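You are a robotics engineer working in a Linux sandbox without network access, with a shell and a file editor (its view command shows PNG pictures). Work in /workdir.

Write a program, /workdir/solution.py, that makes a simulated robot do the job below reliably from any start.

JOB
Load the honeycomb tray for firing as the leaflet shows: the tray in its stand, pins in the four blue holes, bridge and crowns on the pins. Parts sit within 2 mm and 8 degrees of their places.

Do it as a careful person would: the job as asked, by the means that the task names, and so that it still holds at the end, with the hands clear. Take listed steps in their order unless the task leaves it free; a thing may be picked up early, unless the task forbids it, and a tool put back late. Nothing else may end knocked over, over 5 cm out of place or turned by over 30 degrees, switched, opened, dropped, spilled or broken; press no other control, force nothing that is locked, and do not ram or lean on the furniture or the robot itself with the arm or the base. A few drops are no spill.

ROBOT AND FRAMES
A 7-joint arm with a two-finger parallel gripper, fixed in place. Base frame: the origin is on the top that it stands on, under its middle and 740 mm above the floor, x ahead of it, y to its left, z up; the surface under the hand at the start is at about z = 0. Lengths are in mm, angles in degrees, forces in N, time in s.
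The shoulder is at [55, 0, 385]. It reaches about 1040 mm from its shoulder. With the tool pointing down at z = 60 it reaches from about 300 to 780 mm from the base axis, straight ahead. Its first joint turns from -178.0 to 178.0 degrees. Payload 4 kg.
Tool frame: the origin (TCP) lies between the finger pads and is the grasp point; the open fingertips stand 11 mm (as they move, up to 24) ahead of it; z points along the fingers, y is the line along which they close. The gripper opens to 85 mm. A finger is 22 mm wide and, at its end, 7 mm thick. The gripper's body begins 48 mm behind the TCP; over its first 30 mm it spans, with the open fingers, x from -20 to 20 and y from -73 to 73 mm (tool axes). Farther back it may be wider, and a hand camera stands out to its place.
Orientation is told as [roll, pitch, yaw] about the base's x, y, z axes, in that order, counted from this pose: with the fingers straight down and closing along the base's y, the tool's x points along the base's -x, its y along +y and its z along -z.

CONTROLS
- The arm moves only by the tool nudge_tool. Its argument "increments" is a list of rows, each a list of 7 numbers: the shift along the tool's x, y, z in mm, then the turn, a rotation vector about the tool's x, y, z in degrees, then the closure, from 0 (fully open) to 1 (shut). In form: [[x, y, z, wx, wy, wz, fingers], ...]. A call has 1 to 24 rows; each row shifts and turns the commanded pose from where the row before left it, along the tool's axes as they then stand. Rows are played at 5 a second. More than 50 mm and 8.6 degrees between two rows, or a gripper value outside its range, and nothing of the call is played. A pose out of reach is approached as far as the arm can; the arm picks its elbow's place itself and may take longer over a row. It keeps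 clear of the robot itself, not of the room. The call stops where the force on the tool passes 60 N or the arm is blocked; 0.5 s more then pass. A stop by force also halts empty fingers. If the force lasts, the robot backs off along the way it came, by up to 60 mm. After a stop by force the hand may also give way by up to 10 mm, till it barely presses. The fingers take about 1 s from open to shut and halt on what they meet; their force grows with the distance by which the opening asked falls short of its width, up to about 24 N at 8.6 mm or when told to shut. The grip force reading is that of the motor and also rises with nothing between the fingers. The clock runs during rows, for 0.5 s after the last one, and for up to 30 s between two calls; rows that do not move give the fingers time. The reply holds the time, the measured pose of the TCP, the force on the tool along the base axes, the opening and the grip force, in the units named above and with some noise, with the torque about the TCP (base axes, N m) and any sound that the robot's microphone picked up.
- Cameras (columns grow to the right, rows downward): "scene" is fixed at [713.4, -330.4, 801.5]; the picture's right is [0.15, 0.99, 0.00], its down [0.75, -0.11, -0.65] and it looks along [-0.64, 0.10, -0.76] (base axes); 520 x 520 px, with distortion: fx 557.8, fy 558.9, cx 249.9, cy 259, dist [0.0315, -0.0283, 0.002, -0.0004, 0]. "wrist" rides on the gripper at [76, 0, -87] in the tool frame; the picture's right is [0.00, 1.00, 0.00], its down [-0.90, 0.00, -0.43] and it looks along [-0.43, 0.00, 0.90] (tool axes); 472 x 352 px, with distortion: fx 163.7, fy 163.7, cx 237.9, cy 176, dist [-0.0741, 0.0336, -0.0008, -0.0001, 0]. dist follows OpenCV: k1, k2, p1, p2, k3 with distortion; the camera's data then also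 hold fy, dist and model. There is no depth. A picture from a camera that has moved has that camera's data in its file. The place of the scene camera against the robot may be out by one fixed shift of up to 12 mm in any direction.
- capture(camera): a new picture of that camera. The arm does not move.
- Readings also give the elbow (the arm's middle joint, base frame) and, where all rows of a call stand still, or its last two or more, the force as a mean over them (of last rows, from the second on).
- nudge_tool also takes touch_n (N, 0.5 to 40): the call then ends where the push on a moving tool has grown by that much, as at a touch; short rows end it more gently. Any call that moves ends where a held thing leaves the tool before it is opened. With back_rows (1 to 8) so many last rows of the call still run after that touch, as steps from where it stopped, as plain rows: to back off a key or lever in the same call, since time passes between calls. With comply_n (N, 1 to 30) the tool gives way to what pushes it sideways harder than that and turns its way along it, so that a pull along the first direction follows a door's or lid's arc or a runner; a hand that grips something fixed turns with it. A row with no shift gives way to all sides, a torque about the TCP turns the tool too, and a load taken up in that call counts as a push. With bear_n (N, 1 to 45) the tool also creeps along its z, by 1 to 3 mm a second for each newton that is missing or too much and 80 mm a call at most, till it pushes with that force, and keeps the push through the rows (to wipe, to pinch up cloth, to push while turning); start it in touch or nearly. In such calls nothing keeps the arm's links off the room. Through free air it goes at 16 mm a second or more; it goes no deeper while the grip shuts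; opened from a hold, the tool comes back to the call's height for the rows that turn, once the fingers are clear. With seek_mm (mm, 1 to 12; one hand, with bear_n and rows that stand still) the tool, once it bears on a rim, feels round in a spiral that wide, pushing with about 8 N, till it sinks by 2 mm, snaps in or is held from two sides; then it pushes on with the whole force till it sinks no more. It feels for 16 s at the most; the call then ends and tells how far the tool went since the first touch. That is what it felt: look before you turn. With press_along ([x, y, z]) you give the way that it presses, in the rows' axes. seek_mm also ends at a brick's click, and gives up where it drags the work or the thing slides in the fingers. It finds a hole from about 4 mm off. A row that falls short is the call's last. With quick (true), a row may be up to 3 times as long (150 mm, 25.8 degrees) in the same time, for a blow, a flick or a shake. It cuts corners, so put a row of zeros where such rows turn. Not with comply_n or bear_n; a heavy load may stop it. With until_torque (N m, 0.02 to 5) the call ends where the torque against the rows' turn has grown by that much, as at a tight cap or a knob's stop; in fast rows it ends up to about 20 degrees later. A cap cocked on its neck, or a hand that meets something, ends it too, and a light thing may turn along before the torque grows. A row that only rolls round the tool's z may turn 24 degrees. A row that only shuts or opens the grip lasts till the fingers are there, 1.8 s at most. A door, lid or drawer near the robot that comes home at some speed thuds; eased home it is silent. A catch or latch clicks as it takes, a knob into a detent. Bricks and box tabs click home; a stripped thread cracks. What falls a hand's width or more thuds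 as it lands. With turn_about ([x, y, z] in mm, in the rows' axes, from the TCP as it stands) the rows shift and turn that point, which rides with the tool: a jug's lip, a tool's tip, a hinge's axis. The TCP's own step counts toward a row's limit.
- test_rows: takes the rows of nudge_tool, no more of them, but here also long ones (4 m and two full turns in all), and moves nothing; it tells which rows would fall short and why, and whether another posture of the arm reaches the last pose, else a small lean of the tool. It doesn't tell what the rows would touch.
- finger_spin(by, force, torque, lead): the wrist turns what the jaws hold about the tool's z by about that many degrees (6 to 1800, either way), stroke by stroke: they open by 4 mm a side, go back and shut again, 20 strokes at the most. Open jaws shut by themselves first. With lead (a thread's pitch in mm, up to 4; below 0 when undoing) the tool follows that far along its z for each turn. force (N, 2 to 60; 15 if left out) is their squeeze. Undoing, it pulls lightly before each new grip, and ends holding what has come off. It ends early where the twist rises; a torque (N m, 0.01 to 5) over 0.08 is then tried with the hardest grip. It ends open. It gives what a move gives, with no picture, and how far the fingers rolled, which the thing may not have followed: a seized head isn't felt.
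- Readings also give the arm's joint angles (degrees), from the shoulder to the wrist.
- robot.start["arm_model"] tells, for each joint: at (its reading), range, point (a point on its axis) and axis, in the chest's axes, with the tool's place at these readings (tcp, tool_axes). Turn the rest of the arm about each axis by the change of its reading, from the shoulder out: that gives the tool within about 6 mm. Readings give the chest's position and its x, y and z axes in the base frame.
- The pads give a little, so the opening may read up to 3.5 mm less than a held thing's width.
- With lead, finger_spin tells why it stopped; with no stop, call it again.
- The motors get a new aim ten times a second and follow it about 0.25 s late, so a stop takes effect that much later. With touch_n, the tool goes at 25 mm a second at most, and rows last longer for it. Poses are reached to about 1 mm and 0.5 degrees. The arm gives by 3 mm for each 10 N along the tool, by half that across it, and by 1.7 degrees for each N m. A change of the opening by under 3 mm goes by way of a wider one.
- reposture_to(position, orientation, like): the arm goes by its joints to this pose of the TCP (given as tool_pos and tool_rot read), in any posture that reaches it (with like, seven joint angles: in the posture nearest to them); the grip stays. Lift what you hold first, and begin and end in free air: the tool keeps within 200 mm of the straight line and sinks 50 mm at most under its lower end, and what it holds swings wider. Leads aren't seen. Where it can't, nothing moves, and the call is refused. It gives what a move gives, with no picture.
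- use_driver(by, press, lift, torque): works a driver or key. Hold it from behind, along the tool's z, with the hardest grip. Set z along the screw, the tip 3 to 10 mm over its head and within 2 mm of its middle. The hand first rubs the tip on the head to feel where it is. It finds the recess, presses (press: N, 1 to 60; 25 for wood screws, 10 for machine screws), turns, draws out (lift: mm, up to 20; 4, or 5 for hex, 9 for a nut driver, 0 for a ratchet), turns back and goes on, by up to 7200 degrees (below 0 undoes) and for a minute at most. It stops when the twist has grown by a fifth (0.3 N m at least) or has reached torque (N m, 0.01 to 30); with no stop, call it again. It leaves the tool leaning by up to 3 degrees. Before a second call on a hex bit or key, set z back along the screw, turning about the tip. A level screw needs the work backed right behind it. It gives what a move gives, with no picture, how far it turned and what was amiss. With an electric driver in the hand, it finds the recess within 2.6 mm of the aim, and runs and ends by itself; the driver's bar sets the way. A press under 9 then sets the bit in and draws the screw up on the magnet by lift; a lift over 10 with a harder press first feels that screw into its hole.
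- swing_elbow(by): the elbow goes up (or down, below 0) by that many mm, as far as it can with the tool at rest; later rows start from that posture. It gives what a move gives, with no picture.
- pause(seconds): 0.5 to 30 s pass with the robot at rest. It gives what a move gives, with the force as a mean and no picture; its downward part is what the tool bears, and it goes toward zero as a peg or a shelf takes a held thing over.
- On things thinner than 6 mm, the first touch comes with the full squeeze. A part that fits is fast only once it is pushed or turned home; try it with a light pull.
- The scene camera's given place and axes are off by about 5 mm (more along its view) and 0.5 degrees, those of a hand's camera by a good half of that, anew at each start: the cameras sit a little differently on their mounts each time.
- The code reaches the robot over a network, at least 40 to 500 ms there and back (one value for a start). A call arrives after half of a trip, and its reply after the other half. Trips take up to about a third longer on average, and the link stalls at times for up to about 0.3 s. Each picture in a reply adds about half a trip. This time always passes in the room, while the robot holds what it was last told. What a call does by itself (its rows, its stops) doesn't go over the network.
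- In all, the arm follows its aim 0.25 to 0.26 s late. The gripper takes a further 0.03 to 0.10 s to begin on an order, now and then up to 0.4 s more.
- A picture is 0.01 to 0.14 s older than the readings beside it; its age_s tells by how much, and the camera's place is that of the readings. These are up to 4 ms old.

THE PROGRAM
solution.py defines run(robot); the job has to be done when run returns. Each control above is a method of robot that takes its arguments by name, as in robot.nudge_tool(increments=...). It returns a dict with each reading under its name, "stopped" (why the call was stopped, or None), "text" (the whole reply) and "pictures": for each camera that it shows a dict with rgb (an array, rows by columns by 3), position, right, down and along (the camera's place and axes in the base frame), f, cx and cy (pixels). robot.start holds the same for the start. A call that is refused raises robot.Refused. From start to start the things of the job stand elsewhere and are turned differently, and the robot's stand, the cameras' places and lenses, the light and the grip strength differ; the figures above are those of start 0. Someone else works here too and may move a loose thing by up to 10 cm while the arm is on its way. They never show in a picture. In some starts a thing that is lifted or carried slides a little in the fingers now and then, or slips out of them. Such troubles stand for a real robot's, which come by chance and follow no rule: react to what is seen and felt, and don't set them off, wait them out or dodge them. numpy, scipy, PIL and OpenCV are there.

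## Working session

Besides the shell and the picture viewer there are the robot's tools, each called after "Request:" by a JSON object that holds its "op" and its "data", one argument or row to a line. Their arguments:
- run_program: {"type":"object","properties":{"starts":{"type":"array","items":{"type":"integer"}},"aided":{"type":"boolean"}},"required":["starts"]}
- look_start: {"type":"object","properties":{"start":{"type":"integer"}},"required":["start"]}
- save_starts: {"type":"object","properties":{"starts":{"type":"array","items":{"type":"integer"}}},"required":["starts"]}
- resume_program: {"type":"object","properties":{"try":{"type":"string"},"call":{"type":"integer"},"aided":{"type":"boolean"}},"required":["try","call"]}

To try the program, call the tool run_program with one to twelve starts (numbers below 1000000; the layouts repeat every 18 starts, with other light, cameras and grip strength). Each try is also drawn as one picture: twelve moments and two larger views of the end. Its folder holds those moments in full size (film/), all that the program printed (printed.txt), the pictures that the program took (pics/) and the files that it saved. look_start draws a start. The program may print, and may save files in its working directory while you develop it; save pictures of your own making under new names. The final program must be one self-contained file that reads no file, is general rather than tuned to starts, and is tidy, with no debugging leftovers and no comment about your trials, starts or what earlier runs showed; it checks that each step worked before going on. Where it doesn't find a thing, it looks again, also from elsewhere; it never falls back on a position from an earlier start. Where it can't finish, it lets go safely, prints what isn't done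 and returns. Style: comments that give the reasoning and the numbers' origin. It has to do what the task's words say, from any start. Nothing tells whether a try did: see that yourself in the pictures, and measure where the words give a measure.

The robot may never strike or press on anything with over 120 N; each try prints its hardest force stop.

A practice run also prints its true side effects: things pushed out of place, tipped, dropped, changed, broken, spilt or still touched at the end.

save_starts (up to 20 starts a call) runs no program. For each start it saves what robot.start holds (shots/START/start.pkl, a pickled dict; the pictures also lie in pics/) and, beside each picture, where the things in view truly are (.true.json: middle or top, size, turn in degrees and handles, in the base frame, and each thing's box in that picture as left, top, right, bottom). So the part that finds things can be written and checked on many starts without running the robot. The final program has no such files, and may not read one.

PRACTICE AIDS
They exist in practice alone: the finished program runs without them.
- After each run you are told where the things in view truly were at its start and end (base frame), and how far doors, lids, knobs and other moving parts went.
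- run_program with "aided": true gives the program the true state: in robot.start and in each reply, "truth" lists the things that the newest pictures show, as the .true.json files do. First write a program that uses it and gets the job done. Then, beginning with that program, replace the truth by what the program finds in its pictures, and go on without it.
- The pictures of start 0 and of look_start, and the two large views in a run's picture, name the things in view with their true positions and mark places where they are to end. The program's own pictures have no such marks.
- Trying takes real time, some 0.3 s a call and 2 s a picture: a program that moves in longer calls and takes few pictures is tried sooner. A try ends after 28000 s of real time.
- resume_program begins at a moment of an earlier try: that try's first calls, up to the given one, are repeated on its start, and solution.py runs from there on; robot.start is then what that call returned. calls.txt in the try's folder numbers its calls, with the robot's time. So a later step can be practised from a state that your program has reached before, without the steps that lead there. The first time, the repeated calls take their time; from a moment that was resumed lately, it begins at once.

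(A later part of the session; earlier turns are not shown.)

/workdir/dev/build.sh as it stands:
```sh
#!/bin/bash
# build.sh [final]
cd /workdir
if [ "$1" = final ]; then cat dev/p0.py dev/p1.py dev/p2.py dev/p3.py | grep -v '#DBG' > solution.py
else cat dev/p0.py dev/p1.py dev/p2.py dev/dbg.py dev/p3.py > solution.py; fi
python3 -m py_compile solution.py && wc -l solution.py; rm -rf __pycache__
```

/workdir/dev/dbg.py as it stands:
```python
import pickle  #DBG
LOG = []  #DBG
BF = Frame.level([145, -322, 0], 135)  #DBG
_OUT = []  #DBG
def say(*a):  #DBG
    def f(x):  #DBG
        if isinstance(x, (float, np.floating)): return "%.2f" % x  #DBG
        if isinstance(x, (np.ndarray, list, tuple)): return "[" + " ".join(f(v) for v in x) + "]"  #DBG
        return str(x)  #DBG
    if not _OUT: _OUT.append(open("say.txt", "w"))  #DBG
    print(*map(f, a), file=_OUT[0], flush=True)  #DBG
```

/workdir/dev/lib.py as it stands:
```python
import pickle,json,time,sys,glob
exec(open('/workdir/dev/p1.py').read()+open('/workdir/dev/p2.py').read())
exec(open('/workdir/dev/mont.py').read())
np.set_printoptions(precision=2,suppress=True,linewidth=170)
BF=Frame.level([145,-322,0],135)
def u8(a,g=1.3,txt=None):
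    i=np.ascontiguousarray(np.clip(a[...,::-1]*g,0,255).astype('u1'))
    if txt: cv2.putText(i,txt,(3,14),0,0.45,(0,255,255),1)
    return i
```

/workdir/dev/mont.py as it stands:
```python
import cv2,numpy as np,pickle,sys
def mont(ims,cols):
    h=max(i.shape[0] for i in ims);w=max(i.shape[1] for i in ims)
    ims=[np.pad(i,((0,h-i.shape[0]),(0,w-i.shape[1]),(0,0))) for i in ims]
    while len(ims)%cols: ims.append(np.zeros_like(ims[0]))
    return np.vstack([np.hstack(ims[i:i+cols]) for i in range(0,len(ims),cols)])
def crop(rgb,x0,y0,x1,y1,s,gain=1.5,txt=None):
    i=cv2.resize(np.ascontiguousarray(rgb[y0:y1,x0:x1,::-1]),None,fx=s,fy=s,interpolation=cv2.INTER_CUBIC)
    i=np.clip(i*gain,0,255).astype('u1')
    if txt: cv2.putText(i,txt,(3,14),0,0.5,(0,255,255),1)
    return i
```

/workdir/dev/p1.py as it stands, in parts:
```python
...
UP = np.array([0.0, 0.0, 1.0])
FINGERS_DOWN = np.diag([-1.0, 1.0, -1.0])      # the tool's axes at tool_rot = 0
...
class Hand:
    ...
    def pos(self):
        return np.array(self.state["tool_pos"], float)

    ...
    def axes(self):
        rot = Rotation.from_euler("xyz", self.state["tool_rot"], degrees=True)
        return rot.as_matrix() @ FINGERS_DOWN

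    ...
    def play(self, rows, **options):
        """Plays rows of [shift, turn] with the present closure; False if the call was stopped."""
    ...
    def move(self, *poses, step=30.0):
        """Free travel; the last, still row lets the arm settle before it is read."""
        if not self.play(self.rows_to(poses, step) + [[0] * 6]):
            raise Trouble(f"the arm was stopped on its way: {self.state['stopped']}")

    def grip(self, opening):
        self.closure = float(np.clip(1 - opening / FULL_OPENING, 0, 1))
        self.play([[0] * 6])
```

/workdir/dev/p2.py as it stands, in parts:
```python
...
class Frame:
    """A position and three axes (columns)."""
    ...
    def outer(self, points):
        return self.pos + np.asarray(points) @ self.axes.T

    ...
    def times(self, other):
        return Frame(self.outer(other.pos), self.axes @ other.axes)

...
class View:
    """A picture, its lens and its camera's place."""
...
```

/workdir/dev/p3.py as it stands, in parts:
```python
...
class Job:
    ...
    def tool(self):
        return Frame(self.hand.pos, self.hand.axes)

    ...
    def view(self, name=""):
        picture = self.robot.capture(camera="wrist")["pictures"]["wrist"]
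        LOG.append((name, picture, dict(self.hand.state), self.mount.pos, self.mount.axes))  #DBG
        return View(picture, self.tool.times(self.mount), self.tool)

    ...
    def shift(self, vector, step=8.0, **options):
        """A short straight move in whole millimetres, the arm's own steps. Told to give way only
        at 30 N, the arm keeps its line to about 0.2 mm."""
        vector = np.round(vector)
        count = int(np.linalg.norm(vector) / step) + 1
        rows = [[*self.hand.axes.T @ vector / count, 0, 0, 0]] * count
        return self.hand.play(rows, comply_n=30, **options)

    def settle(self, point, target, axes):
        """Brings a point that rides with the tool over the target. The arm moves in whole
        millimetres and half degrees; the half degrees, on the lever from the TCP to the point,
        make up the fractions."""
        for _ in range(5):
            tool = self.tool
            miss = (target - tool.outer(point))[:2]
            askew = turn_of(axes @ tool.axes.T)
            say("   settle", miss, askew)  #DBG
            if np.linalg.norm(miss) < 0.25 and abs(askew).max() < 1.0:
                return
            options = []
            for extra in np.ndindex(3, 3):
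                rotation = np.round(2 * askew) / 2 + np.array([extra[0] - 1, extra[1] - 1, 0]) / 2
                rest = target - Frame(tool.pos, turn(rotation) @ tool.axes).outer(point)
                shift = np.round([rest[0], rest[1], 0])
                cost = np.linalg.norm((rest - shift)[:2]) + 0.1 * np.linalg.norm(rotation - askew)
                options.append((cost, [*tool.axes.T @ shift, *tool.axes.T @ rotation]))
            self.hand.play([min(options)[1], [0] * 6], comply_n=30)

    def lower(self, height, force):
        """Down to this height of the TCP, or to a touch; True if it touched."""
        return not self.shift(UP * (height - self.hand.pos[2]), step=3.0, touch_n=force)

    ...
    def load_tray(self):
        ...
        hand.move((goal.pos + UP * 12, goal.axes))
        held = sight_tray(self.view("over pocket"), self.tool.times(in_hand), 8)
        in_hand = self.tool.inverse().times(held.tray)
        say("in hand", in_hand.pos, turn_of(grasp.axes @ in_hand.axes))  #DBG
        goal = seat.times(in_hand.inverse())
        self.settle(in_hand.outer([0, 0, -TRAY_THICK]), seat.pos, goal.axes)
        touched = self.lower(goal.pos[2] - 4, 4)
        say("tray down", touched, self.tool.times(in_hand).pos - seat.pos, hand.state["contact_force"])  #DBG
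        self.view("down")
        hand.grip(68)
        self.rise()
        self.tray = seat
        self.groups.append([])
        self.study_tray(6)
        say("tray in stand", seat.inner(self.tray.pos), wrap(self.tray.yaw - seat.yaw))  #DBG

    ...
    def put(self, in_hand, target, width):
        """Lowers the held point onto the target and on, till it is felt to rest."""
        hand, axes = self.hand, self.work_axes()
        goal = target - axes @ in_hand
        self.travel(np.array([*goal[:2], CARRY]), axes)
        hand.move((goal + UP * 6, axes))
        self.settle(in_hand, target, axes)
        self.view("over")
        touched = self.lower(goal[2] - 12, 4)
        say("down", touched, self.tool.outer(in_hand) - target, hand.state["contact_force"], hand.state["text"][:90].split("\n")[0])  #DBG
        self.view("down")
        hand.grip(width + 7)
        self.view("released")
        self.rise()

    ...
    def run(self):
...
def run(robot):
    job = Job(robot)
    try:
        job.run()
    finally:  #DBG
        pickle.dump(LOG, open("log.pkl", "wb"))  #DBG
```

View /workdir/runs/011_start7/film.png

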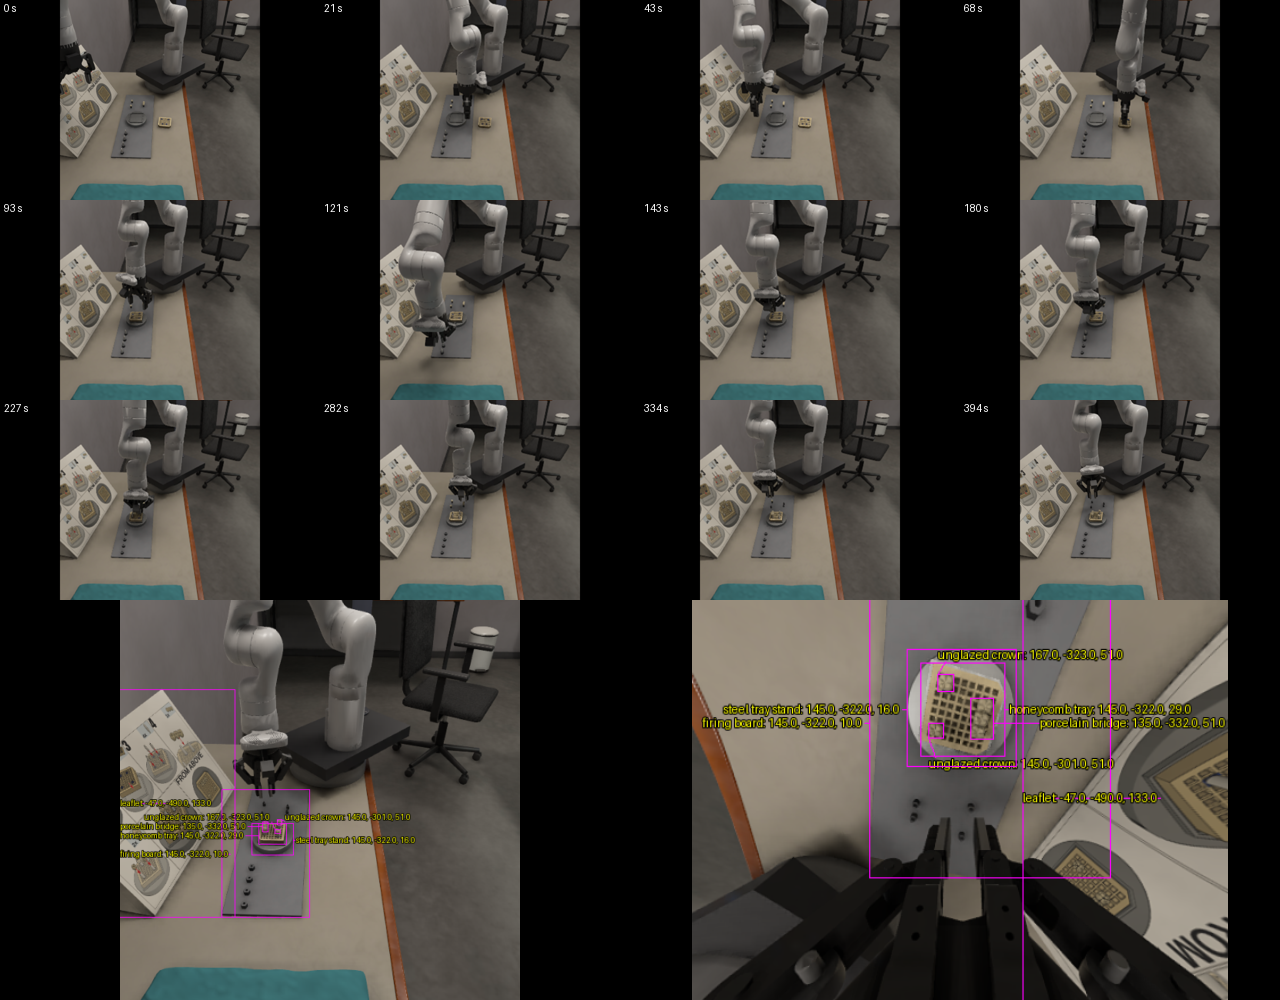

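```bash
cd /workdir && for r in 007 008; do echo == $r; sed -n '/^def run/,$p' runs/${r}_start0/solution.py | head -50; head -c 3500 runs/${r}_start0/printed.txt; done; head -20 runs/011_start7/calls.txt
```

```text
== 007
def run(robot):
    a=Arm(robot)
    np.set_printoptions(precision=2,suppress=True)
    a.go([145,-322,300],down(0))
    a.go([145,-322,200],down(110))
    p=np.array([145,-322,90.]);R=down(135,0)
    a.go(p,R,step=25);a.play([[0]*7]*3)
    L=[]
    def log(tag,row): L.append((tag,row,a.r['tool_pos'],a.r['tool_rot'],a.r['joint angles'],a.r['time']))
    for k in range(8):
        a.play([[0]*7]);log('still',[0]*7)
    for ax in (2,0,1):
        for d in [.2]*30+[-.2]*30:
            row=[0.]*7;row[ax]=d
            a.play([row]);log(f'ax{ax}',row)
    for d in [.2]*20+[-.2]*20:
        row=[0.]*7;row[2]=d
        a.play([row],touch_n=5);log(f'touch',row)
    for d in [.2]*20+[-.2]*20:
        row=[0.]*7;row[2]=d
        a.play([row],comply_n=5);log(f'comply',row)
    pickle.dump(L,open('log.pkl','wb'))
== 008
def run(robot):
    a=Arm(robot)
    np.set_printoptions(precision=2,suppress=True)
    a.go([145,-322,300],down(0))
    a.go([145,-322,200],down(110))
    p=np.array([145,-322,90.]);R=down(135,0)
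    a.go(p,R,step=25);a.play([[0]*7]*3)
    L=[]
    def step(tag,d,w=(0,0,0),n=1,**k):
        row=[*map(float,R.T@np.array(d)/n),*map(float,R.T@np.array(w)/n),0]
        a.play([row]*n,**k)
        L.append((tag,[*d,*w],a.r['tool_pos'],a.r['tool_rot'],a.r['joint angles'],a.r['time']))
    for ax in (0,1):
        for d in [.15]*25+[-.15]*25:
            v=np.zeros(3);v[ax]=d;step(f'c{ax}',v,comply_n=20)
    print(a.r['text'])
    for ax in (0,2):
      for d in [.1]*12+[-.1]*12:
        v=np.zeros(3);v[ax]=d;step(f'rot',[0,0,0],v,comply_n=20)
    for k in range(5):
        for d in (-5,-5,5,5): step('down',[0,0,d],n=3,comply_n=20)
    for k in range(5):
        for d in (-5,-5,5,5): step('downtouch',[0,0,d],n=3,comply_n=20,touch_n=4)
    for k in range(5):
        for d in (-5,-5,5,5): step('plain',[0,0,d],n=3)
    for k in range(5):
        for d in (-5,-5,5,5): step('quick',[0,0,d],n=1,quick=True)
    for k in range(4):
        step('bear',[0,0,0],n=1,bear_n=2); print(a.r['text'])
        step('up',[0,0,90-a.p[2]],n=3,comply_n=20)
    pickle.dump(L,open('log.pkl','wb'))
time: 103.6
tool_pos: [143.7, -323.3, 90.9]
tool_rot: [0.1, 0.1, 134.9]
contact_force: [0.3, 0.3, 1.1]
moment: [0.0, -0.04, -0.01]
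gripper_width: 85.4
finger_force: 0.1
joint angles: [-84.5, 40.7, -12.0, 128.1, 34.2, 14.0, -3.1]
elbow: [79.4, -273.3, 703.5]
joints allow a turn about the tool's z of: [280.0, -220.0]
chest position: [-0.1, -0.0, 384.9]
chest axes: [[1.0, 0.0, 0.0], [0.0, 1.0, 0.0], [0.0, 0.0, 1.0]]
time: 250.8
tool_pos: [142.6, -324.4, 91.0]
tool_rot: [0.1, 0.1, 134.9]
contact_force: [0.2, 0.4, 0.4]
moment: [0.0, -0.02, 0.0]
gripper_width: 85.4
finger_force: 0.0
joint angles: [-84.0, 40.6, -10.9, 128.0, 31.3, 13.7, 0.0]
elbow: [84.0, -274.6, 706.1]
joints allow a turn about the tool's z of: [280.0, -220.0]
chest position: [-0.1, -0.0, 384.9]
chest axes: [[1.0, 0.0, 0.0], [0.0, 1.0, 0.0], [0.0, 0.0, 1.0]]
time: 253.1
tool_pos: [142.6, -324.3, 88.8]
tool_rot: [0.1, 0.1, 134.9]
contact_force: [-0.5, 0.0, 0.1]
moment: [0.01, -0.01, 0.0]
gripper_width: 85.4
finger_force: 0.1
joint angles: [-83.7, 41.0, -10.5, 128.0, 31.4, 13.3, -0.1]
elbow: [85.7, -276.1, 704.6]
joints allow a turn about the tool's z of: [280.0, -220.0]
chest position: [-0.1, -0.0, 384.9]
chest axes: [[1.0, 0.0, 0.0], [0.0, 1.0, 0.0], [0.0, 0.0, 1.0]]
time: 255.3
tool_pos: [142.5, -324.4, 88.6]
tool_rot: [0.0, 0.1, 134.9]
contact_force: [-0.3, -0.4, -0.5]
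moment: [-0.04, 0.04, 0.01]
gripper_width: 85.4
finger_force: 0.0
joint angles: [-83.7, 41.0, -10.5, 128.0, 31.4, 13.3, -0.1]
elbow: [87.2, -271.6, 703.2]
joints allow a turn about the tool's z of: [280.0, -220.0]
chest position: [-0.1, -0.0, 384.9]
chest axes: [[1.0, 0.0, 0.0], [0.0, 1.0, 0.0], [0.0, 0.0, 1.0]]
time: 257.7
tool_pos: [142.6, -323.4, 89.7]
tool_rot: [0.1, 0.1, 134.9]
contact_force: [0.6, 0.4, -0.5]
moment: [-0.01, 0.0, -0.02]
gripper_width: 85.4
finger_force: 0.0
joint angles: [-83.7, 40.8, -10.6, 128.1, 31.4, 13.4, -0.1]
elbow: [86.0, -274.5, 702.8]
joints allow a turn about the tool's z of: [280.0, -220.0]
chest position: [-0.1, -0.0, 384.9]
chest axes: [[1.0, 0.0, 0.0], [0.0, 1.0, 0.0], [0.0, 0.0, 1.0]]
1 1.4 s nudge_tool
2 1.7 s capture
3 7.8 s nudge_tool
4 8.2 s capture
5 15.5 s nudge_tool
6 15.9 s capture
7 20.8 s nudge_tool
8 21.2 s capture
9 27.8 s nudge_tool
10 29.5 s nudge_tool
11 29.9 s capture
12 34.9 s nudge_tool
13 35.3 s capture
14 38.5 s nudge_tool
15 39.0 s capture
16 42.6 s nudge_tool
17 43.1 s capture
18 47.0 s nudge_tool
19 47.4 s capture
20 49.7 s nudge_tool
```

```bash
cd /workdir && python3 - <<'E'
import pickle,numpy as np
np.set_printoptions(precision=1,suppress=True,linewidth=200)
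L=pickle.load(open('runs/008_start0/log.pkl','rb'))
g=lambda t:[l for l in L if l[0]==t]
print('c0 x',np.array([l[2][0] for l in g('c0')]))
print('c1 y',np.array([l[2][1] for l in g('c1')]))
r=np.array([l[3] for l in g('rot')]);print(r[:24].T);print(r[24:].T)
p=np.array([l[2] for l in g('rot')]);print(p[:24].T)
for t in('down','downtouch','plain'): print(t);print(np.array([l[2] for l in g(t)]).T)
E
```

```text
c0 x [143.5 143.5 143.5 143.5 144.6 144.5 144.5 144.5 144.5 144.5 144.5 145.6 145.5 145.5 145.5 145.5 145.5 145.6 145.5 146.7 146.6 146.6 146.6 146.7 146.6 146.6 146.6 146.6 146.7 146.7 146.7 146.6 145.4
 145.5 145.5 145.5 145.5 145.5 145.5 144.5 144.6 144.6 144.6 144.6 144.6 144.6 143.5 143.6 143.6 143.6]
c1 y [-323.9 -323.9 -323.9 -323.9 -322.8 -322.9 -322.9 -322.9 -322.9 -322.9 -322.9 -321.7 -321.9 -321.9 -321.9 -321.9 -321.9 -321.9 -321.4 -321.2 -321.3 -321.3 -320.  -320.2 -320.2 -320.2 -320.2 -320.2
 -320.2 -321.5 -321.4 -321.4 -321.4 -321.4 -321.4 -321.4 -322.2 -322.1 -322.1 -322.1 -322.1 -322.1 -322.1 -323.3 -323.3 -323.3 -323.3 -323.3 -323.3 -323.3]
[[  0.1   0.1   0.1   0.1  -0.3  -0.3  -0.3  -0.3  -0.3  -0.7  -0.7  -0.7  -0.7  -0.7  -0.7  -0.3  -0.3  -0.3  -0.3  -0.3   0.1   0.1   0.1   0.1]
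 [  0.1   0.1   0.1   0.1  -0.3  -0.2  -0.2  -0.2  -0.2  -0.5  -0.5  -0.5  -0.5  -0.5  -0.5  -0.2  -0.2  -0.2  -0.2  -0.2   0.1   0.1   0.1   0.1]
 [134.9 134.9 134.9 134.9 134.9 134.9 134.9 134.9 134.9 135.  134.9 134.9 134.9 134.9 134.9 134.9 134.9 134.9 134.9 134.9 135.  134.9 134.9 134.9]]
[[  0.1   0.1   0.1   0.1   0.1   0.1   0.1   0.1   0.1   0.1   0.1   0.1   0.1   0.1   0.1   0.1   0.1   0.1   0.1   0.1   0.1   0.1   0.1   0.1]
 [  0.1   0.1   0.1   0.1   0.1   0.1   0.1   0.1   0.1   0.1   0.1   0.1   0.1   0.1   0.1   0.1   0.1   0.1   0.1   0.1   0.1   0.1   0.1   0.1]
 [134.9 134.9 135.4 135.4 135.4 135.4 135.4 135.9 135.9 135.9 135.9 135.9 135.9 135.9 135.9 135.9 135.9 135.9 135.4 135.4 135.4 135.4 135.4 134.9]]
[[ 143.7  143.7  143.7  143.7  143.3  143.7  143.7  143.7  143.7  144.1  143.6  143.7  143.6  143.6  143.7  143.4  143.7  143.6  143.7  143.6  144.1  143.7  143.7  143.7]
 [-323.3 -323.3 -323.3 -323.3 -323.2 -323.4 -323.4 -323.4 -323.4 -323.4 -323.4 -323.5 -323.5 -323.5 -323.5 -323.4 -323.4 -323.4 -323.4 -323.4 -323.5 -323.3 -323.3 -323.3]
 [  90.9   90.9   90.9   90.9   90.8   90.9   90.9   90.9   90.9   90.9   90.8   90.9   90.8   90.8   90.8   90.8   90.8   90.8   90.8   90.8   90.8   90.8   90.8   90.8]]
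down
[[ 143.3  143.7  143.4  143.9  143.3  144.   143.5  143.8  143.5  143.8  143.4  143.9  143.3  143.8  143.4  143.8  143.   143.5  143.1  143.7]
 [-323.6 -324.2 -323.6 -323.8 -323.7 -324.  -323.7 -323.9 -323.7 -323.8 -323.7 -323.9 -323.8 -324.3 -323.7 -324.  -324.  -324.  -323.8 -323.9]
 [  86.3   81.3   86.1   91.1   86.    81.1   86.3   90.7   85.6   80.8   86.1   91.1   86.4   81.    86.    91.    86.3   81.1   86.2   91.2]]
downtouch
[[ 143.4  143.6  143.7  143.8  143.3  143.7  143.5  143.7  143.7  143.8  143.8  143.9  143.7  144.   143.7  144.   143.5  143.9  143.8  143.7]
 [-324.  -324.4 -324.1 -324.2 -323.9 -323.6 -323.8 -323.4 -324.1 -323.7 -323.7 -324.1 -323.5 -323.9 -323.6 -324.  -323.5 -324.4 -323.9 -323.9]
 [  85.8   81.1   86.2   90.9   85.8   80.3   86.2   91.1   85.5   81.3   85.5   90.8   86.2   81.2   86.    91.2   85.6   81.2   86.    90.9]]
plain
[[ 144.   144.2  144.   143.8  144.3  143.1  143.7  143.7  145.   144.1  143.8  143.7  143.7  142.8  142.8  142.8  142.6  142.8  143.8  144. ]
 [-323.8 -323.2 -323.9 -324.2 -324.  -324.7 -323.5 -323.7 -323.9 -323.2 -324.5 -324.2 -324.1 -323.5 -324.1 -324.1 -325.  -323.8 -323.3 -323.8]
 [  86.1   80.9   85.4   90.5   85.    80.1   85.2   91.3   85.7   80.9   85.    91.1   85.6   80.8   86.1   91.3   86.5   80.5   86.7   91.1]]
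```

```bash
cd /workdir && cat >> dev/lib.py <<'E'
def load(run):
    out=[]
    for name,pic,st,mp,ma in pickle.load(open(glob.glob(f'/workdir/runs/{run}')[0]+'/log.pkl','rb')):
        T=Frame(st['tool_pos'],Rotation.from_euler('xyz',st['tool_rot'],degrees=True).as_matrix()@FINGERS_DOWN)
        v=View(pic,T.times(Frame(mp,ma)),T); v.name,v.state,v.pic=name,st,pic
        out.append(v)
    return out
E
python3 - <<'E'
exec(open('/workdir/dev/lib.py').read())
V=load('011_start7')
print([(i,v.name) for i,v in enumerate(V)])
ims=[crop(v.pic['rgb'],203,160,273,250,3,1.5,f'{i} {v.name}') for i,v in enumerate(V) if v.name in('around','gripped','lifted','over','down','released') and i>19]
cv2.imwrite('pics/m.png',mont(ims[:6]+ims[18:],6))
E
```

```text
[(0, 'survey'), (1, 'tray'), (2, 'tray'), (3, 'tray'), (4, 'tray'), (5, 'pocket'), (6, 'pocket'), (7, 'parts'), (8, 'parts'), (9, 'parts'), (10, 'hover'), (11, 'around'), (12, 'lifted'), (13, 'over pocket'), (14, 'down'), (15, 'tray'), (16, 'tray'), (17, 'tray'), (18, 'tray'), (19, 'pin'), (20, 'around'), (21, 'gripped'), (22, 'lifted'), (23, 'over'), (24, 'down'), (25, 'released'), (26, 'pin'), (27, 'around'), (28, 'gripped'), (29, 'lifted'), (30, 'over'), (31, 'down'), (32, 'released'), (33, 'pin'), (34, 'around'), (35, 'gripped'), (36, 'lifted'), (37, 'over'), (38, 'down'), (39, 'released'), (40, 'pin'), (41, 'around'), (42, 'gripped'), (43, 'lifted'), (44, 'over'), (45, 'down'), (46, 'released'), (47, 'pins in'), (48, 'tooth'), (49, 'around'), (50, 'gripped'), (51, 'lifted'), (52, 'over'), (53, 'down'), (54, 'released'), (55, 'tooth'), (56, 'around'), (57, 'gripped'), (58, 'lifted'), (59, 'over'), (60, 'down'), (61, 'released'), (62, 'tooth'), (63, 'around'), (64, 'gripped'), (65, 'lifted'), (66, 'over'), (67, 'down'), (68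, 'released'), (69, 'end')]
```

View /workdir/pics/m.png

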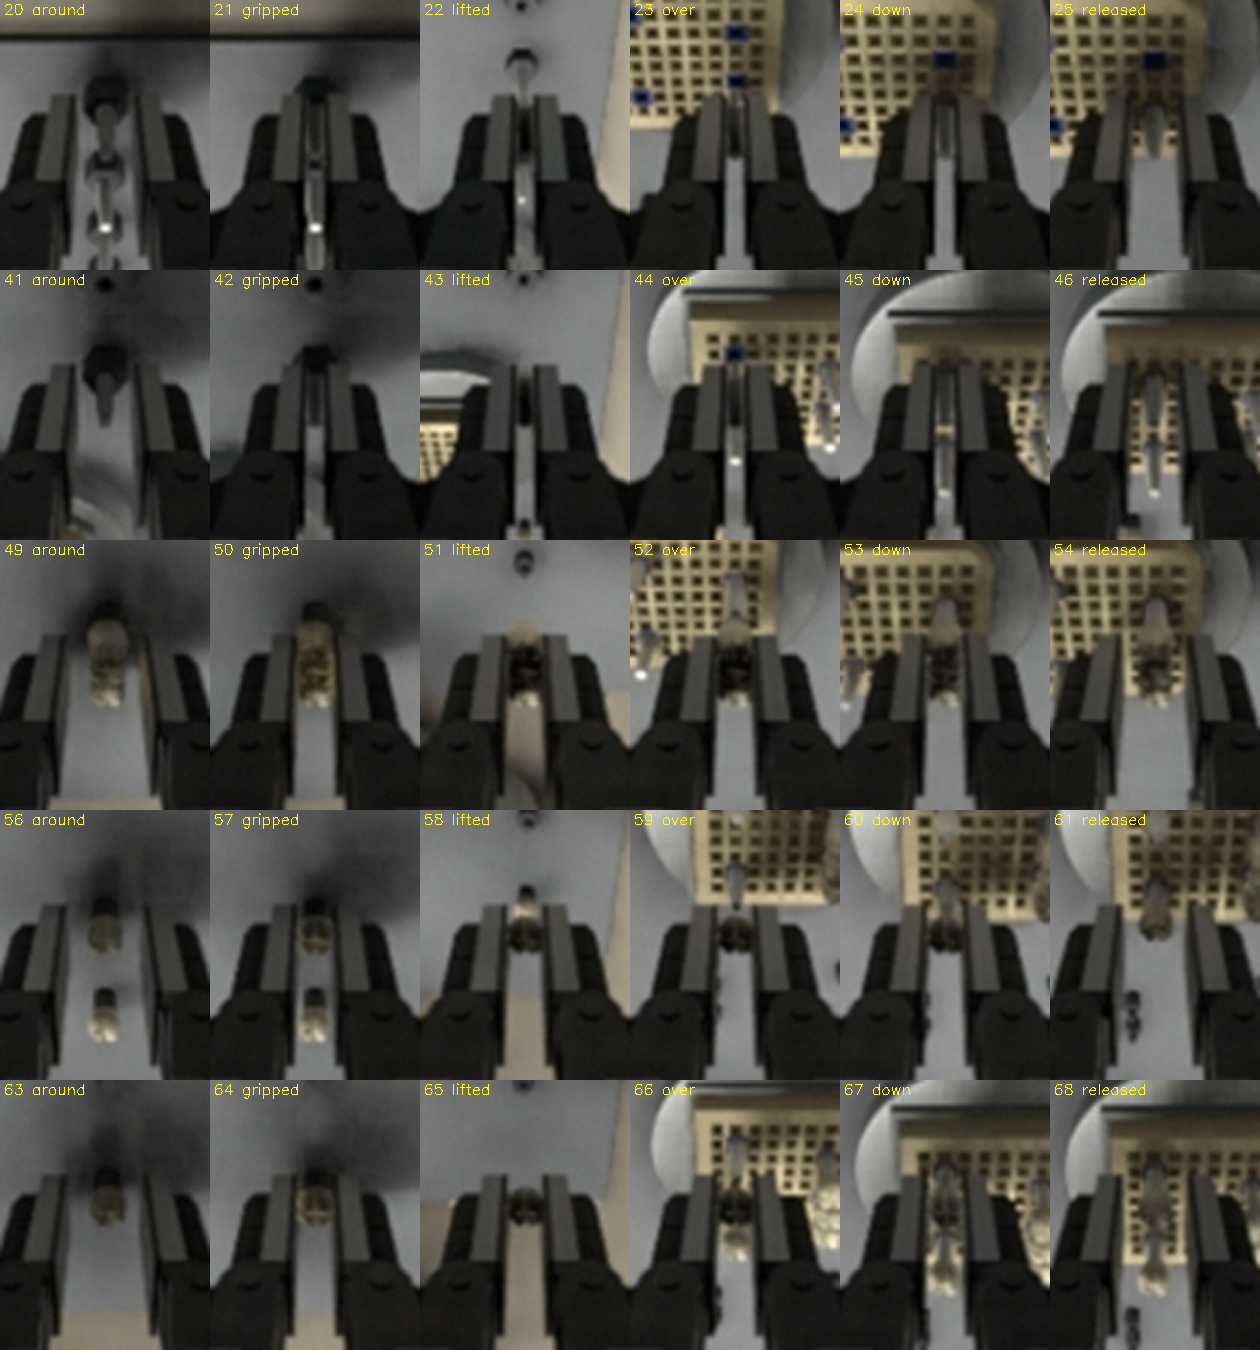

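```bash
cd /workdir && cat >> dev/dbg.py <<'E'
CALLS = []  #DBG
class Spy:  #DBG
    def __init__(self, robot):  #DBG
        self._r, self.start, self.Refused = robot, robot.start, robot.Refused  #DBG
    def __getattr__(self, name):  #DBG
        def call(**k):  #DBG
            r = getattr(self._r, name)(**k)  #DBG
            CALLS.append((name, k, {a: b for a, b in r.items() if a != "pictures"}))  #DBG
            keys = ("time:", "tool_", "contact_f", "mean f", "moment", "gripper_w", "finger_f", "joint", "elbow", "chest")  #DBG
            extra = [l for l in r["text"].split("\n") if l and not l.startswith(keys)]  #DBG
            if name != "capture" and (extra or r["stopped"]): say("  !", len(CALLS), r["stopped"], *extra)  #DBG
            return r  #DBG
        return call  #DBG
E
python3 - <<'E'
s=open('/workdir/dev/p3.py').read()
s=s.replace('''        LOG.append((name, picture, dict(self.hand.state), self.mount.pos, self.mount.axes))  #DBG''','''        LOG.append((name, picture, dict(self.hand.state, call=len(CALLS), truth=CALLS[-1][2].get("truth")), self.mount.pos, self.mount.axes))  #DBG''')
s=s.replace('''    job = Job(robot)
    try:
        job.run()
    finally:  #DBG
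        pickle.dump(LOG, open("log.pkl", "wb"))  #DBG
''','''    robot = Spy(robot)  #DBG
    job = Job(robot)
    try:
        job.run()
    except Exception as e:  #DBG
        import traceback; say(traceback.format_exc()); print("EXC", repr(e))  #DBG
    finally:  #DBG
        pickle.dump(LOG, open("log.pkl", "wb")); pickle.dump(CALLS, open("calls.pkl", "wb"))  #DBG
''')
s=s.replace('''        self.view("down")
        hand.grip(width + 7)''','''        self.view("down")
        if (self.tool.outer(in_hand) - target)[2] > -4.5:
            hand.play([[0] * 6] * 3, bear_n=4, seek_mm=2, press_along=list(map(float, hand.axes.T @ -UP)))
            say("seek", self.tool.outer(in_hand) - target, hand.state["contact_force"])  #DBG
            self.view("down")
        hand.grip(width + 7)''')
s=s.replace('''        hand.move((goal + UP * 6, axes))''','''        hand.move((goal + UP * 4, axes))''')
s=s.replace("self.shift(UP * (height - self.hand.pos[2]), step=3.0, touch_n=force)","self.shift(UP * (height - self.hand.pos[2]), step=1.5, touch_n=force)")
s=s.replace('''            say("   settle", miss, askew)  #DBG\n''','')
s=s.replace('''        touched = self.lower(goal[2] - 12, 4)''','''        say("over", self.tool.outer(in_hand) - target)  #DBG
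        touched = self.lower(goal[2] - 12, 4)''')
s=s.replace(''', hand.state["text"][:90].split("\\n")[0])''',')')
open('/workdir/dev/p3.py','w').write(s)
E
dev/build.sh
```

```text
847 solution.py
```

Request:
{"op": "run_program", "data": {
  "starts": [0,1,2,3,5,6,8,9,10,11],
  "aided": true
}}

```text
start 0: the program ran to its end; ended at 349 s after 242 calls; force stops 0; side effects: none; picture: runs/012_start0/film.png
truly, at the start (base frame, mm): honeycomb tray middle [226.0, -206.0, 7.0], turned -5.0 degrees; firing pin middle [226.0, -452.0, 20.0], turned -45.0 degrees; firing pin middle [204.0, -430.0, 20.0], turned -45.0 degrees; firing pin middle [181.0, -407.0, 20.0], turned -45.0 degrees; firing pin middle [249.0, -475.0, 20.0], turned -45.0 degrees; unglazed crown middle [57.0, -283.0, 19.0], turned 135.0 degrees; unglazed crown middle [29.0, -254.0, 19.0], turned 135.0 degrees; porcelain bridge middle [85.0, -226.0, 19.0], turned 135.0 degrees; leaflet middle [-29.0, -507.0, 133.0], turned 133.0 degrees; steel tray stand middle [145.0, -322.0, 16.0], turned 135.0 degrees; firing board middle [145.0, -322.0, 10.0], turned 135.0 degrees
truly, at the end (base frame, mm): honeycomb tray middle [145.0, -322.0, 29.0], turned 135.0 degrees; unglazed crown middle [166.0, -322.0, 51.0], turned 140.0 degrees; unglazed crown middle [145.0, -301.0, 51.0], turned 135.0 degrees; porcelain bridge middle [134.0, -333.0, 51.0], turned 137.0 degrees; steel tray stand middle [145.0, -322.0, 16.0], turned 135.0 degrees; firing board middle [145.0, -322.0, 10.0], turned 135.0 degrees; leaflet middle [-29.0, -507.0, 133.0], turned 133.0 degrees

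start 1: the program ran to its end; ended at 322 s after 248 calls; force stops 0; side effects: none; picture: runs/012_start1/film.png
truly, at the start (base frame, mm): honeycomb tray middle [358.0, -341.0, 7.0], turned -13.0 degrees; firing pin middle [226.0, -453.0, 20.0], turned -45.0 degrees; firing pin middle [204.0, -430.0, 20.0], turned -45.0 degrees; firing pin middle [181.0, -407.0, 20.0], turned -45.0 degrees; firing pin middle [249.0, -475.0, 20.0], turned -45.0 degrees; unglazed crown middle [57.0, -283.0, 19.0], turned 135.0 degrees; unglazed crown middle [28.0, -254.0, 19.0], turned 135.0 degrees; porcelain bridge middle [85.0, -226.0, 19.0], turned 135.0 degrees; steel tray stand middle [145.0, -322.0, 16.0], turned 135.0 degrees; firing board middle [145.0, -322.0, 10.0], turned 135.0 degrees; folded teal shirt middle [470.0, -652.0, 29.0], turned 136.0 degrees; folded teal shirt middle [467.0, -659.0, 9.0], turned 134.0 degrees
truly, at the end (base frame, mm): honeycomb tray middle [145.0, -322.0, 29.0], turned 135.0 degrees; unglazed crown middle [167.0, -322.0, 51.0], turned 135.0 degrees; unglazed crown middle [146.0, -301.0, 51.0], turned 135.0 degrees; porcelain bridge middle [135.0, -333.0, 51.0], turned 137.0 degrees; steel tray stand middle [145.0, -322.0, 16.0], turned 135.0 degrees; firing board middle [145.0, -322.0, 10.0], turned 135.0 degrees; leaflet middle [-139.0, -420.0, 133.0], turned 141.0 degrees

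start 2: the program ran to its end; ended at 205 s after 147 calls; force stops 0; side effects: none; picture: runs/012_start2/film.png
truly, at the start (base frame, mm): honeycomb tray middle [212.0, -525.0, 10.0], turned 37.0 degrees; firing pin middle [226.0, -452.0, 20.0], turned -45.0 degrees; firing pin middle [204.0, -430.0, 20.0], turned -45.0 degrees; firing pin middle [181.0, -407.0, 20.0], turned -45.0 degrees; firing pin middle [249.0, -475.0, 20.0], turned -45.0 degrees; unglazed crown middle [57.0, -283.0, 19.0], turned 135.0 degrees; unglazed crown middle [29.0, -254.0, 19.0], turned 135.0 degrees; porcelain bridge middle [85.0, -226.0, 19.0], turned 135.0 degrees; steel tray stand middle [145.0, -322.0, 16.0], turned 135.0 degrees; firing board middle [145.0, -322.0, 10.0], turned 135.0 degrees
truly, at the end (base frame, mm): honeycomb tray middle [145.0, -322.0, 29.0], turned 136.0 degrees; firing pin middle [141.0, -339.0, 40.0], turned -45.0 degrees; firing pin middle [145.0, -300.0, 40.0], turned -45.0 degrees; firing pin middle [181.0, -407.0, 20.0], turned -62.0 degrees; firing pin middle [128.0, -326.0, 40.0], turned -44.0 degrees; unglazed crown middle [57.0, -283.0, 19.0], turned 135.0 degrees; unglazed crown middle [29.0, -254.0, 19.0], turned 135.0 degrees; porcelain bridge middle [85.0, -226.0, 19.0], turned 135.0 degrees; steel tray stand middle [145.0, -322.0, 16.0], turned 135.0 degrees; firing board middle [145.0, -322.0, 10.0], turned 135.0 degrees; leaflet middle [-74.0, -487.0, 133.0], turned 135.0 degrees; folded teal shirt middle [470.0, -652.0, 29.0], turned 136.0 degrees
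EXC Trouble('the arm was stopped on its way: stopped in row 1: the held thing left the tool; the commanded pose is now the measured one')

start 3: the program ran to its end; ended at 73 s after 39 calls; force stops 0; side effects: none; picture: runs/012_start3/film.png
truly, at the start (base frame, mm): honeycomb tray middle [315.0, -431.0, 13.0], turned -8.0 degrees; firing pin middle [226.0, -452.0, 20.0], turned -45.0 degrees; firing pin middle [204.0, -430.0, 20.0], turned -45.0 degrees; firing pin middle [181.0, -407.0, 20.0], turned -45.0 degrees; firing pin middle [249.0, -475.0, 20.0], turned -45.0 degrees; unglazed crown middle [57.0, -283.0, 19.0], turned 135.0 degrees; unglazed crown middle [29.0, -254.0, 19.0], turned 135.0 degrees; porcelain bridge middle [85.0, -226.0, 19.0], turned 135.0 degrees; leaflet middle [-117.0, -452.0, 133.0], turned 127.0 degrees; steel tray stand middle [145.0, -322.0, 16.0], turned 135.0 degrees; firing board middle [145.0, -322.0, 10.0], turned 135.0 degrees
truly, at the end (base frame, mm): honeycomb tray middle [255.0, -400.0, 13.0], turned 38.0 degrees; firing pin middle [226.0, -452.0, 20.0], turned -45.0 degrees; firing pin middle [204.0, -430.0, 20.0], turned -45.0 degrees; firing pin middle [181.0, -407.0, 20.0], turned -45.0 degrees; firing pin middle [249.0, -475.0, 20.0], turned -45.0 degrees; unglazed crown middle [57.0, -283.0, 19.0], turned 135.0 degrees; unglazed crown middle [29.0, -254.0, 19.0], turned 135.0 degrees; porcelain bridge middle [85.0, -226.0, 19.0], turned 135.0 degrees; steel tray stand middle [145.0, -322.0, 16.0], turned 135.0 degrees; firing board middle [145.0, -322.0, 10.0], turned 135.0 degrees; folded teal shirt middle [470.0, -652.0, 29.0], turned 136.0 degrees; folded teal shirt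 middle [467.0, -659.0, 9.0], turned 134.0 degrees; leaflet middle [-117.0, -452.0, 133.0], turned 127.0 degrees
EXC Trouble('the arm was stopped on its way: stopped in row 10: the held thing left the tool; the commanded pose is now the measured one')

start 5: the program ran to its end; ended at 353 s after 244 calls; force stops 0; side effects: none; picture: runs/012_start5/film.png
truly, at the start (base frame, mm): honeycomb tray middle [26.0, -378.0, 7.0], turned 66.0 degrees; firing pin middle [226.0, -452.0, 20.0], turned -45.0 degrees; firing pin middle [204.0, -430.0, 20.0], turned -45.0 degrees; firing pin middle [181.0, -407.0, 20.0], turned -45.0 degrees; firing pin middle [249.0, -475.0, 20.0], turned -45.0 degrees; unglazed crown middle [57.0, -283.0, 19.0], turned 135.0 degrees; unglazed crown middle [29.0, -254.0, 19.0], turned 135.0 degrees; porcelain bridge middle [85.0, -226.0, 19.0], turned 135.0 degrees; leaflet middle [-63.0, -513.0, 133.0], turned 138.0 degrees; steel tray stand middle [145.0, -322.0, 16.0], turned 135.0 degrees; firing board middle [145.0, -322.0, 10.0], turned 135.0 degrees
truly, at the end (base frame, mm): honeycomb tray middle [145.0, -322.0, 29.0], turned 135.0 degrees; firing pin middle [166.0, -322.0, 40.0], turned -45.0 degrees; unglazed crown middle [57.0, -283.0, 19.0], turned 127.0 degrees; unglazed crown middle [145.0, -301.0, 51.0], turned 135.0 degrees; porcelain bridge middle [135.0, -332.0, 51.0], turned 137.0 degrees; steel tray stand middle [145.0, -322.0, 16.0], turned 135.0 degrees; firing board middle [145.0, -322.0, 10.0], turned 135.0 degrees; leaflet middle [-63.0, -513.0, 133.0], turned 138.0 degrees

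start 6: the program ran to its end; ended at 297 s after 249 calls; force stops 0; side effects: none; picture: runs/012_start6/film.png
truly, at the start (base frame, mm): honeycomb tray middle [121.0, -442.0, 10.0], turned -143.0 degrees; firing pin middle [226.0, -452.0, 20.0], turned -45.0 degrees; firing pin middle [204.0, -430.0, 20.0], turned -45.0 degrees; firing pin middle [181.0, -407.0, 20.0], turned -45.0 degrees; firing pin middle [249.0, -475.0, 20.0], turned -45.0 degrees; unglazed crown middle [57.0, -283.0, 19.0], turned 135.0 degrees; unglazed crown middle [29.0, -254.0, 19.0], turned 135.0 degrees; porcelain bridge middle [85.0, -226.0, 19.0], turned 135.0 degrees
truly, at the end (base frame, mm): honeycomb tray middle [145.0, -321.0, 29.0], turned 135.0 degrees; unglazed crown middle [167.0, -321.0, 51.0], turned 135.0 degrees; unglazed crown middle [145.0, -300.0, 51.0], turned 135.0 degrees; porcelain bridge middle [135.0, -332.0, 51.0], turned 137.0 degrees; steel tray stand middle [145.0, -322.0, 16.0], turned 135.0 degrees; firing board middle [145.0, -322.0, 10.0], turned 135.0 degrees; leaflet middle [-65.0, -493.0, 133.0], turned 130.0 degrees

start 8: the program ran to its end; ended at 336 s after 248 calls; force stops 0; side effects: none; picture: runs/012_start8/film.png
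truly, at the start (base frame, mm): honeycomb tray middle [325.0, -423.0, 13.0], turned 128.0 degrees; firing pin middle [204.0, -430.0, 20.0], turned -45.0 degrees; firing pin middle [249.0, -475.0, 20.0], turned -45.0 degrees; unglazed crown middle [57.0, -283.0, 19.0], turned 135.0 degrees; unglazed crown middle [29.0, -254.0, 19.0], turned 135.0 degrees; porcelain bridge middle [85.0, -226.0, 19.0], turned 135.0 degrees; leaflet middle [9.0, -524.0, 133.0], turned 129.0 degrees; steel tray stand middle [145.0, -322.0, 16.0], turned 135.0 degrees; firing board middle [145.0, -322.0, 10.0], turned 135.0 degrees
truly, at the end (base frame, mm): honeycomb tray middle [145.0, -322.0, 29.0], turned 135.0 degrees; unglazed crown middle [145.0, -301.0, 51.0], turned 135.0 degrees; unglazed crown middle [167.0, -322.0, 51.0], turned 135.0 degrees; porcelain bridge middle [135.0, -332.0, 51.0], turned 138.0 degrees; steel tray stand middle [145.0, -322.0, 16.0], turned 135.0 degrees; firing board middle [145.0, -322.0, 10.0], turned 135.0 degrees; leaflet middle [9.0, -524.0, 133.0], turned 129.0 degrees

start 9: the program ran to its end; ended at 66 s after 33 calls; force stops 0; side effects: none; picture: runs/012_start9/film.png
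truly, at the start (base frame, mm): honeycomb tray middle [263.0, -420.0, 13.0], turned -51.0 degrees; firing pin middle [226.0, -452.0, 20.0], turned -45.0 degrees; firing pin middle [204.0, -430.0, 20.0], turned -45.0 degrees; firing pin middle [181.0, -407.0, 20.0], turned -45.0 degrees; firing pin middle [249.0, -475.0, 20.0], turned -45.0 degrees; unglazed crown middle [57.0, -283.0, 19.0], turned 135.0 degrees; unglazed crown middle [29.0, -254.0, 19.0], turned 135.0 degrees; porcelain bridge middle [85.0, -226.0, 19.0], turned 135.0 degrees; leaflet middle [-87.0, -471.0, 133.0], turned 145.0 degrees; steel tray stand middle [145.0, -322.0, 16.0], turned 135.0 degrees; firing board middle [145.0, -322.0, 10.0], turned 135.0 degrees
truly, at the end (base frame, mm): honeycomb tray middle [213.0, -375.0, 13.0], turned -129.0 degrees; firing pin middle [226.0, -452.0, 20.0], turned -45.0 degrees; firing pin middle [204.0, -430.0, 20.0], turned -45.0 degrees; firing pin middle [181.0, -407.0, 20.0], turned -45.0 degrees; firing pin middle [249.0, -475.0, 20.0], turned -45.0 degrees; unglazed crown middle [57.0, -283.0, 19.0], turned 135.0 degrees; unglazed crown middle [29.0, -254.0, 19.0], turned 135.0 degrees; porcelain bridge middle [85.0, -226.0, 19.0], turned 135.0 degrees; steel tray stand middle [145.0, -322.0, 16.0], turned 135.0 degrees; firing board middle [145.0, -322.0, 10.0], turned 135.0 degrees; leaflet middle [-87.0, -471.0, 133.0], turned 145.0 degrees; folded teal shirt middle [470.0, -652.0, 29.0], turned 136.0 degrees
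EXC Trouble('the arm was stopped on its way: stopped in row 13: the held thing left the tool; the commanded pose is now the measured one')

start 10: the program ran to its end; ended at 394 s after 254 calls; force stops 0; side effects: none; picture: runs/012_start10/film.png
truly, at the start (base frame, mm): honeycomb tray middle [325.0, -257.0, 7.0], turned -12.0 degrees; firing pin middle [226.0, -452.0, 20.0], turned -45.0 degrees; firing pin middle [204.0, -430.0, 20.0], turned -45.0 degrees; firing pin middle [181.0, -407.0, 20.0], turned -45.0 degrees; firing pin middle [249.0, -475.0, 20.0], turned -45.0 degrees; unglazed crown middle [57.0, -283.0, 19.0], turned 135.0 degrees; unglazed crown middle [29.0, -254.0, 19.0], turned 135.0 degrees; porcelain bridge middle [85.0, -226.0, 19.0], turned 135.0 degrees; leaflet middle [-58.0, -527.0, 133.0], turned 134.0 degrees; steel tray stand middle [145.0, -322.0, 16.0], turned 135.0 degrees; firing board middle [145.0, -322.0, 10.0], turned 135.0 degrees
truly, at the end (base frame, mm): honeycomb tray middle [145.0, -322.0, 29.0], turned 135.0 degrees; unglazed crown middle [145.0, -301.0, 51.0], turned 135.0 degrees; unglazed crown middle [167.0, -321.0, 51.0], turned 135.0 degrees; porcelain bridge middle [134.0, -332.0, 51.0], turned 137.0 degrees; steel tray stand middle [145.0, -322.0, 16.0], turned 135.0 degrees; firing board middle [145.0, -322.0, 10.0], turned 135.0 degrees; leaflet middle [-58.0, -527.0, 133.0], turned 134.0 degrees

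start 11: the program ran to its end; ended at 306 s after 254 calls; force stops 0; side effects: none; picture: runs/012_start11/film.png
truly, at the start (base frame, mm): honeycomb tray middle [182.0, -480.0, 11.0], turned 63.0 degrees; firing pin middle [226.0, -452.0, 20.0], turned -45.0 degrees; firing pin middle [204.0, -430.0, 20.0], turned -45.0 degrees; firing pin middle [181.0, -407.0, 20.0], turned -45.0 degrees; firing pin middle [249.0, -475.0, 20.0], turned -45.0 degrees; unglazed crown middle [57.0, -283.0, 19.0], turned 135.0 degrees; unglazed crown middle [29.0, -254.0, 19.0], turned 135.0 degrees; porcelain bridge middle [85.0, -226.0, 19.0], turned 135.0 degrees; steel tray stand middle [145.0, -322.0, 16.0], turned 135.0 degrees; firing board middle [145.0, -322.0, 10.0], turned 135.0 degrees; leaflet middle [-90.0, -453.0, 133.0], turned 128.0 degrees
truly, at the end (base frame, mm): honeycomb tray middle [145.0, -321.0, 29.0], turned 135.0 degrees; firing pin middle [145.0, -300.0, 40.0], turned -45.0 degrees; firing pin middle [167.0, -321.0, 40.0], turned -45.0 degrees; firing pin middle [141.0, -338.0, 40.0], turned -45.0 degrees; unglazed crown middle [57.0, -282.0, 19.0], turned 140.0 degrees; unglazed crown middle [167.0, -322.0, 51.0], turned 135.0 degrees; porcelain bridge middle [135.0, -332.0, 51.0], turned 137.0 degrees; steel tray stand middle [145.0, -322.0, 16.0], turned 135.0 degrees; firing board middle [145.0, -322.0, 10.0], turned 135.0 degrees; leaflet middle [-90.0, -453.0, 133.0], turned 128.0 degrees
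```

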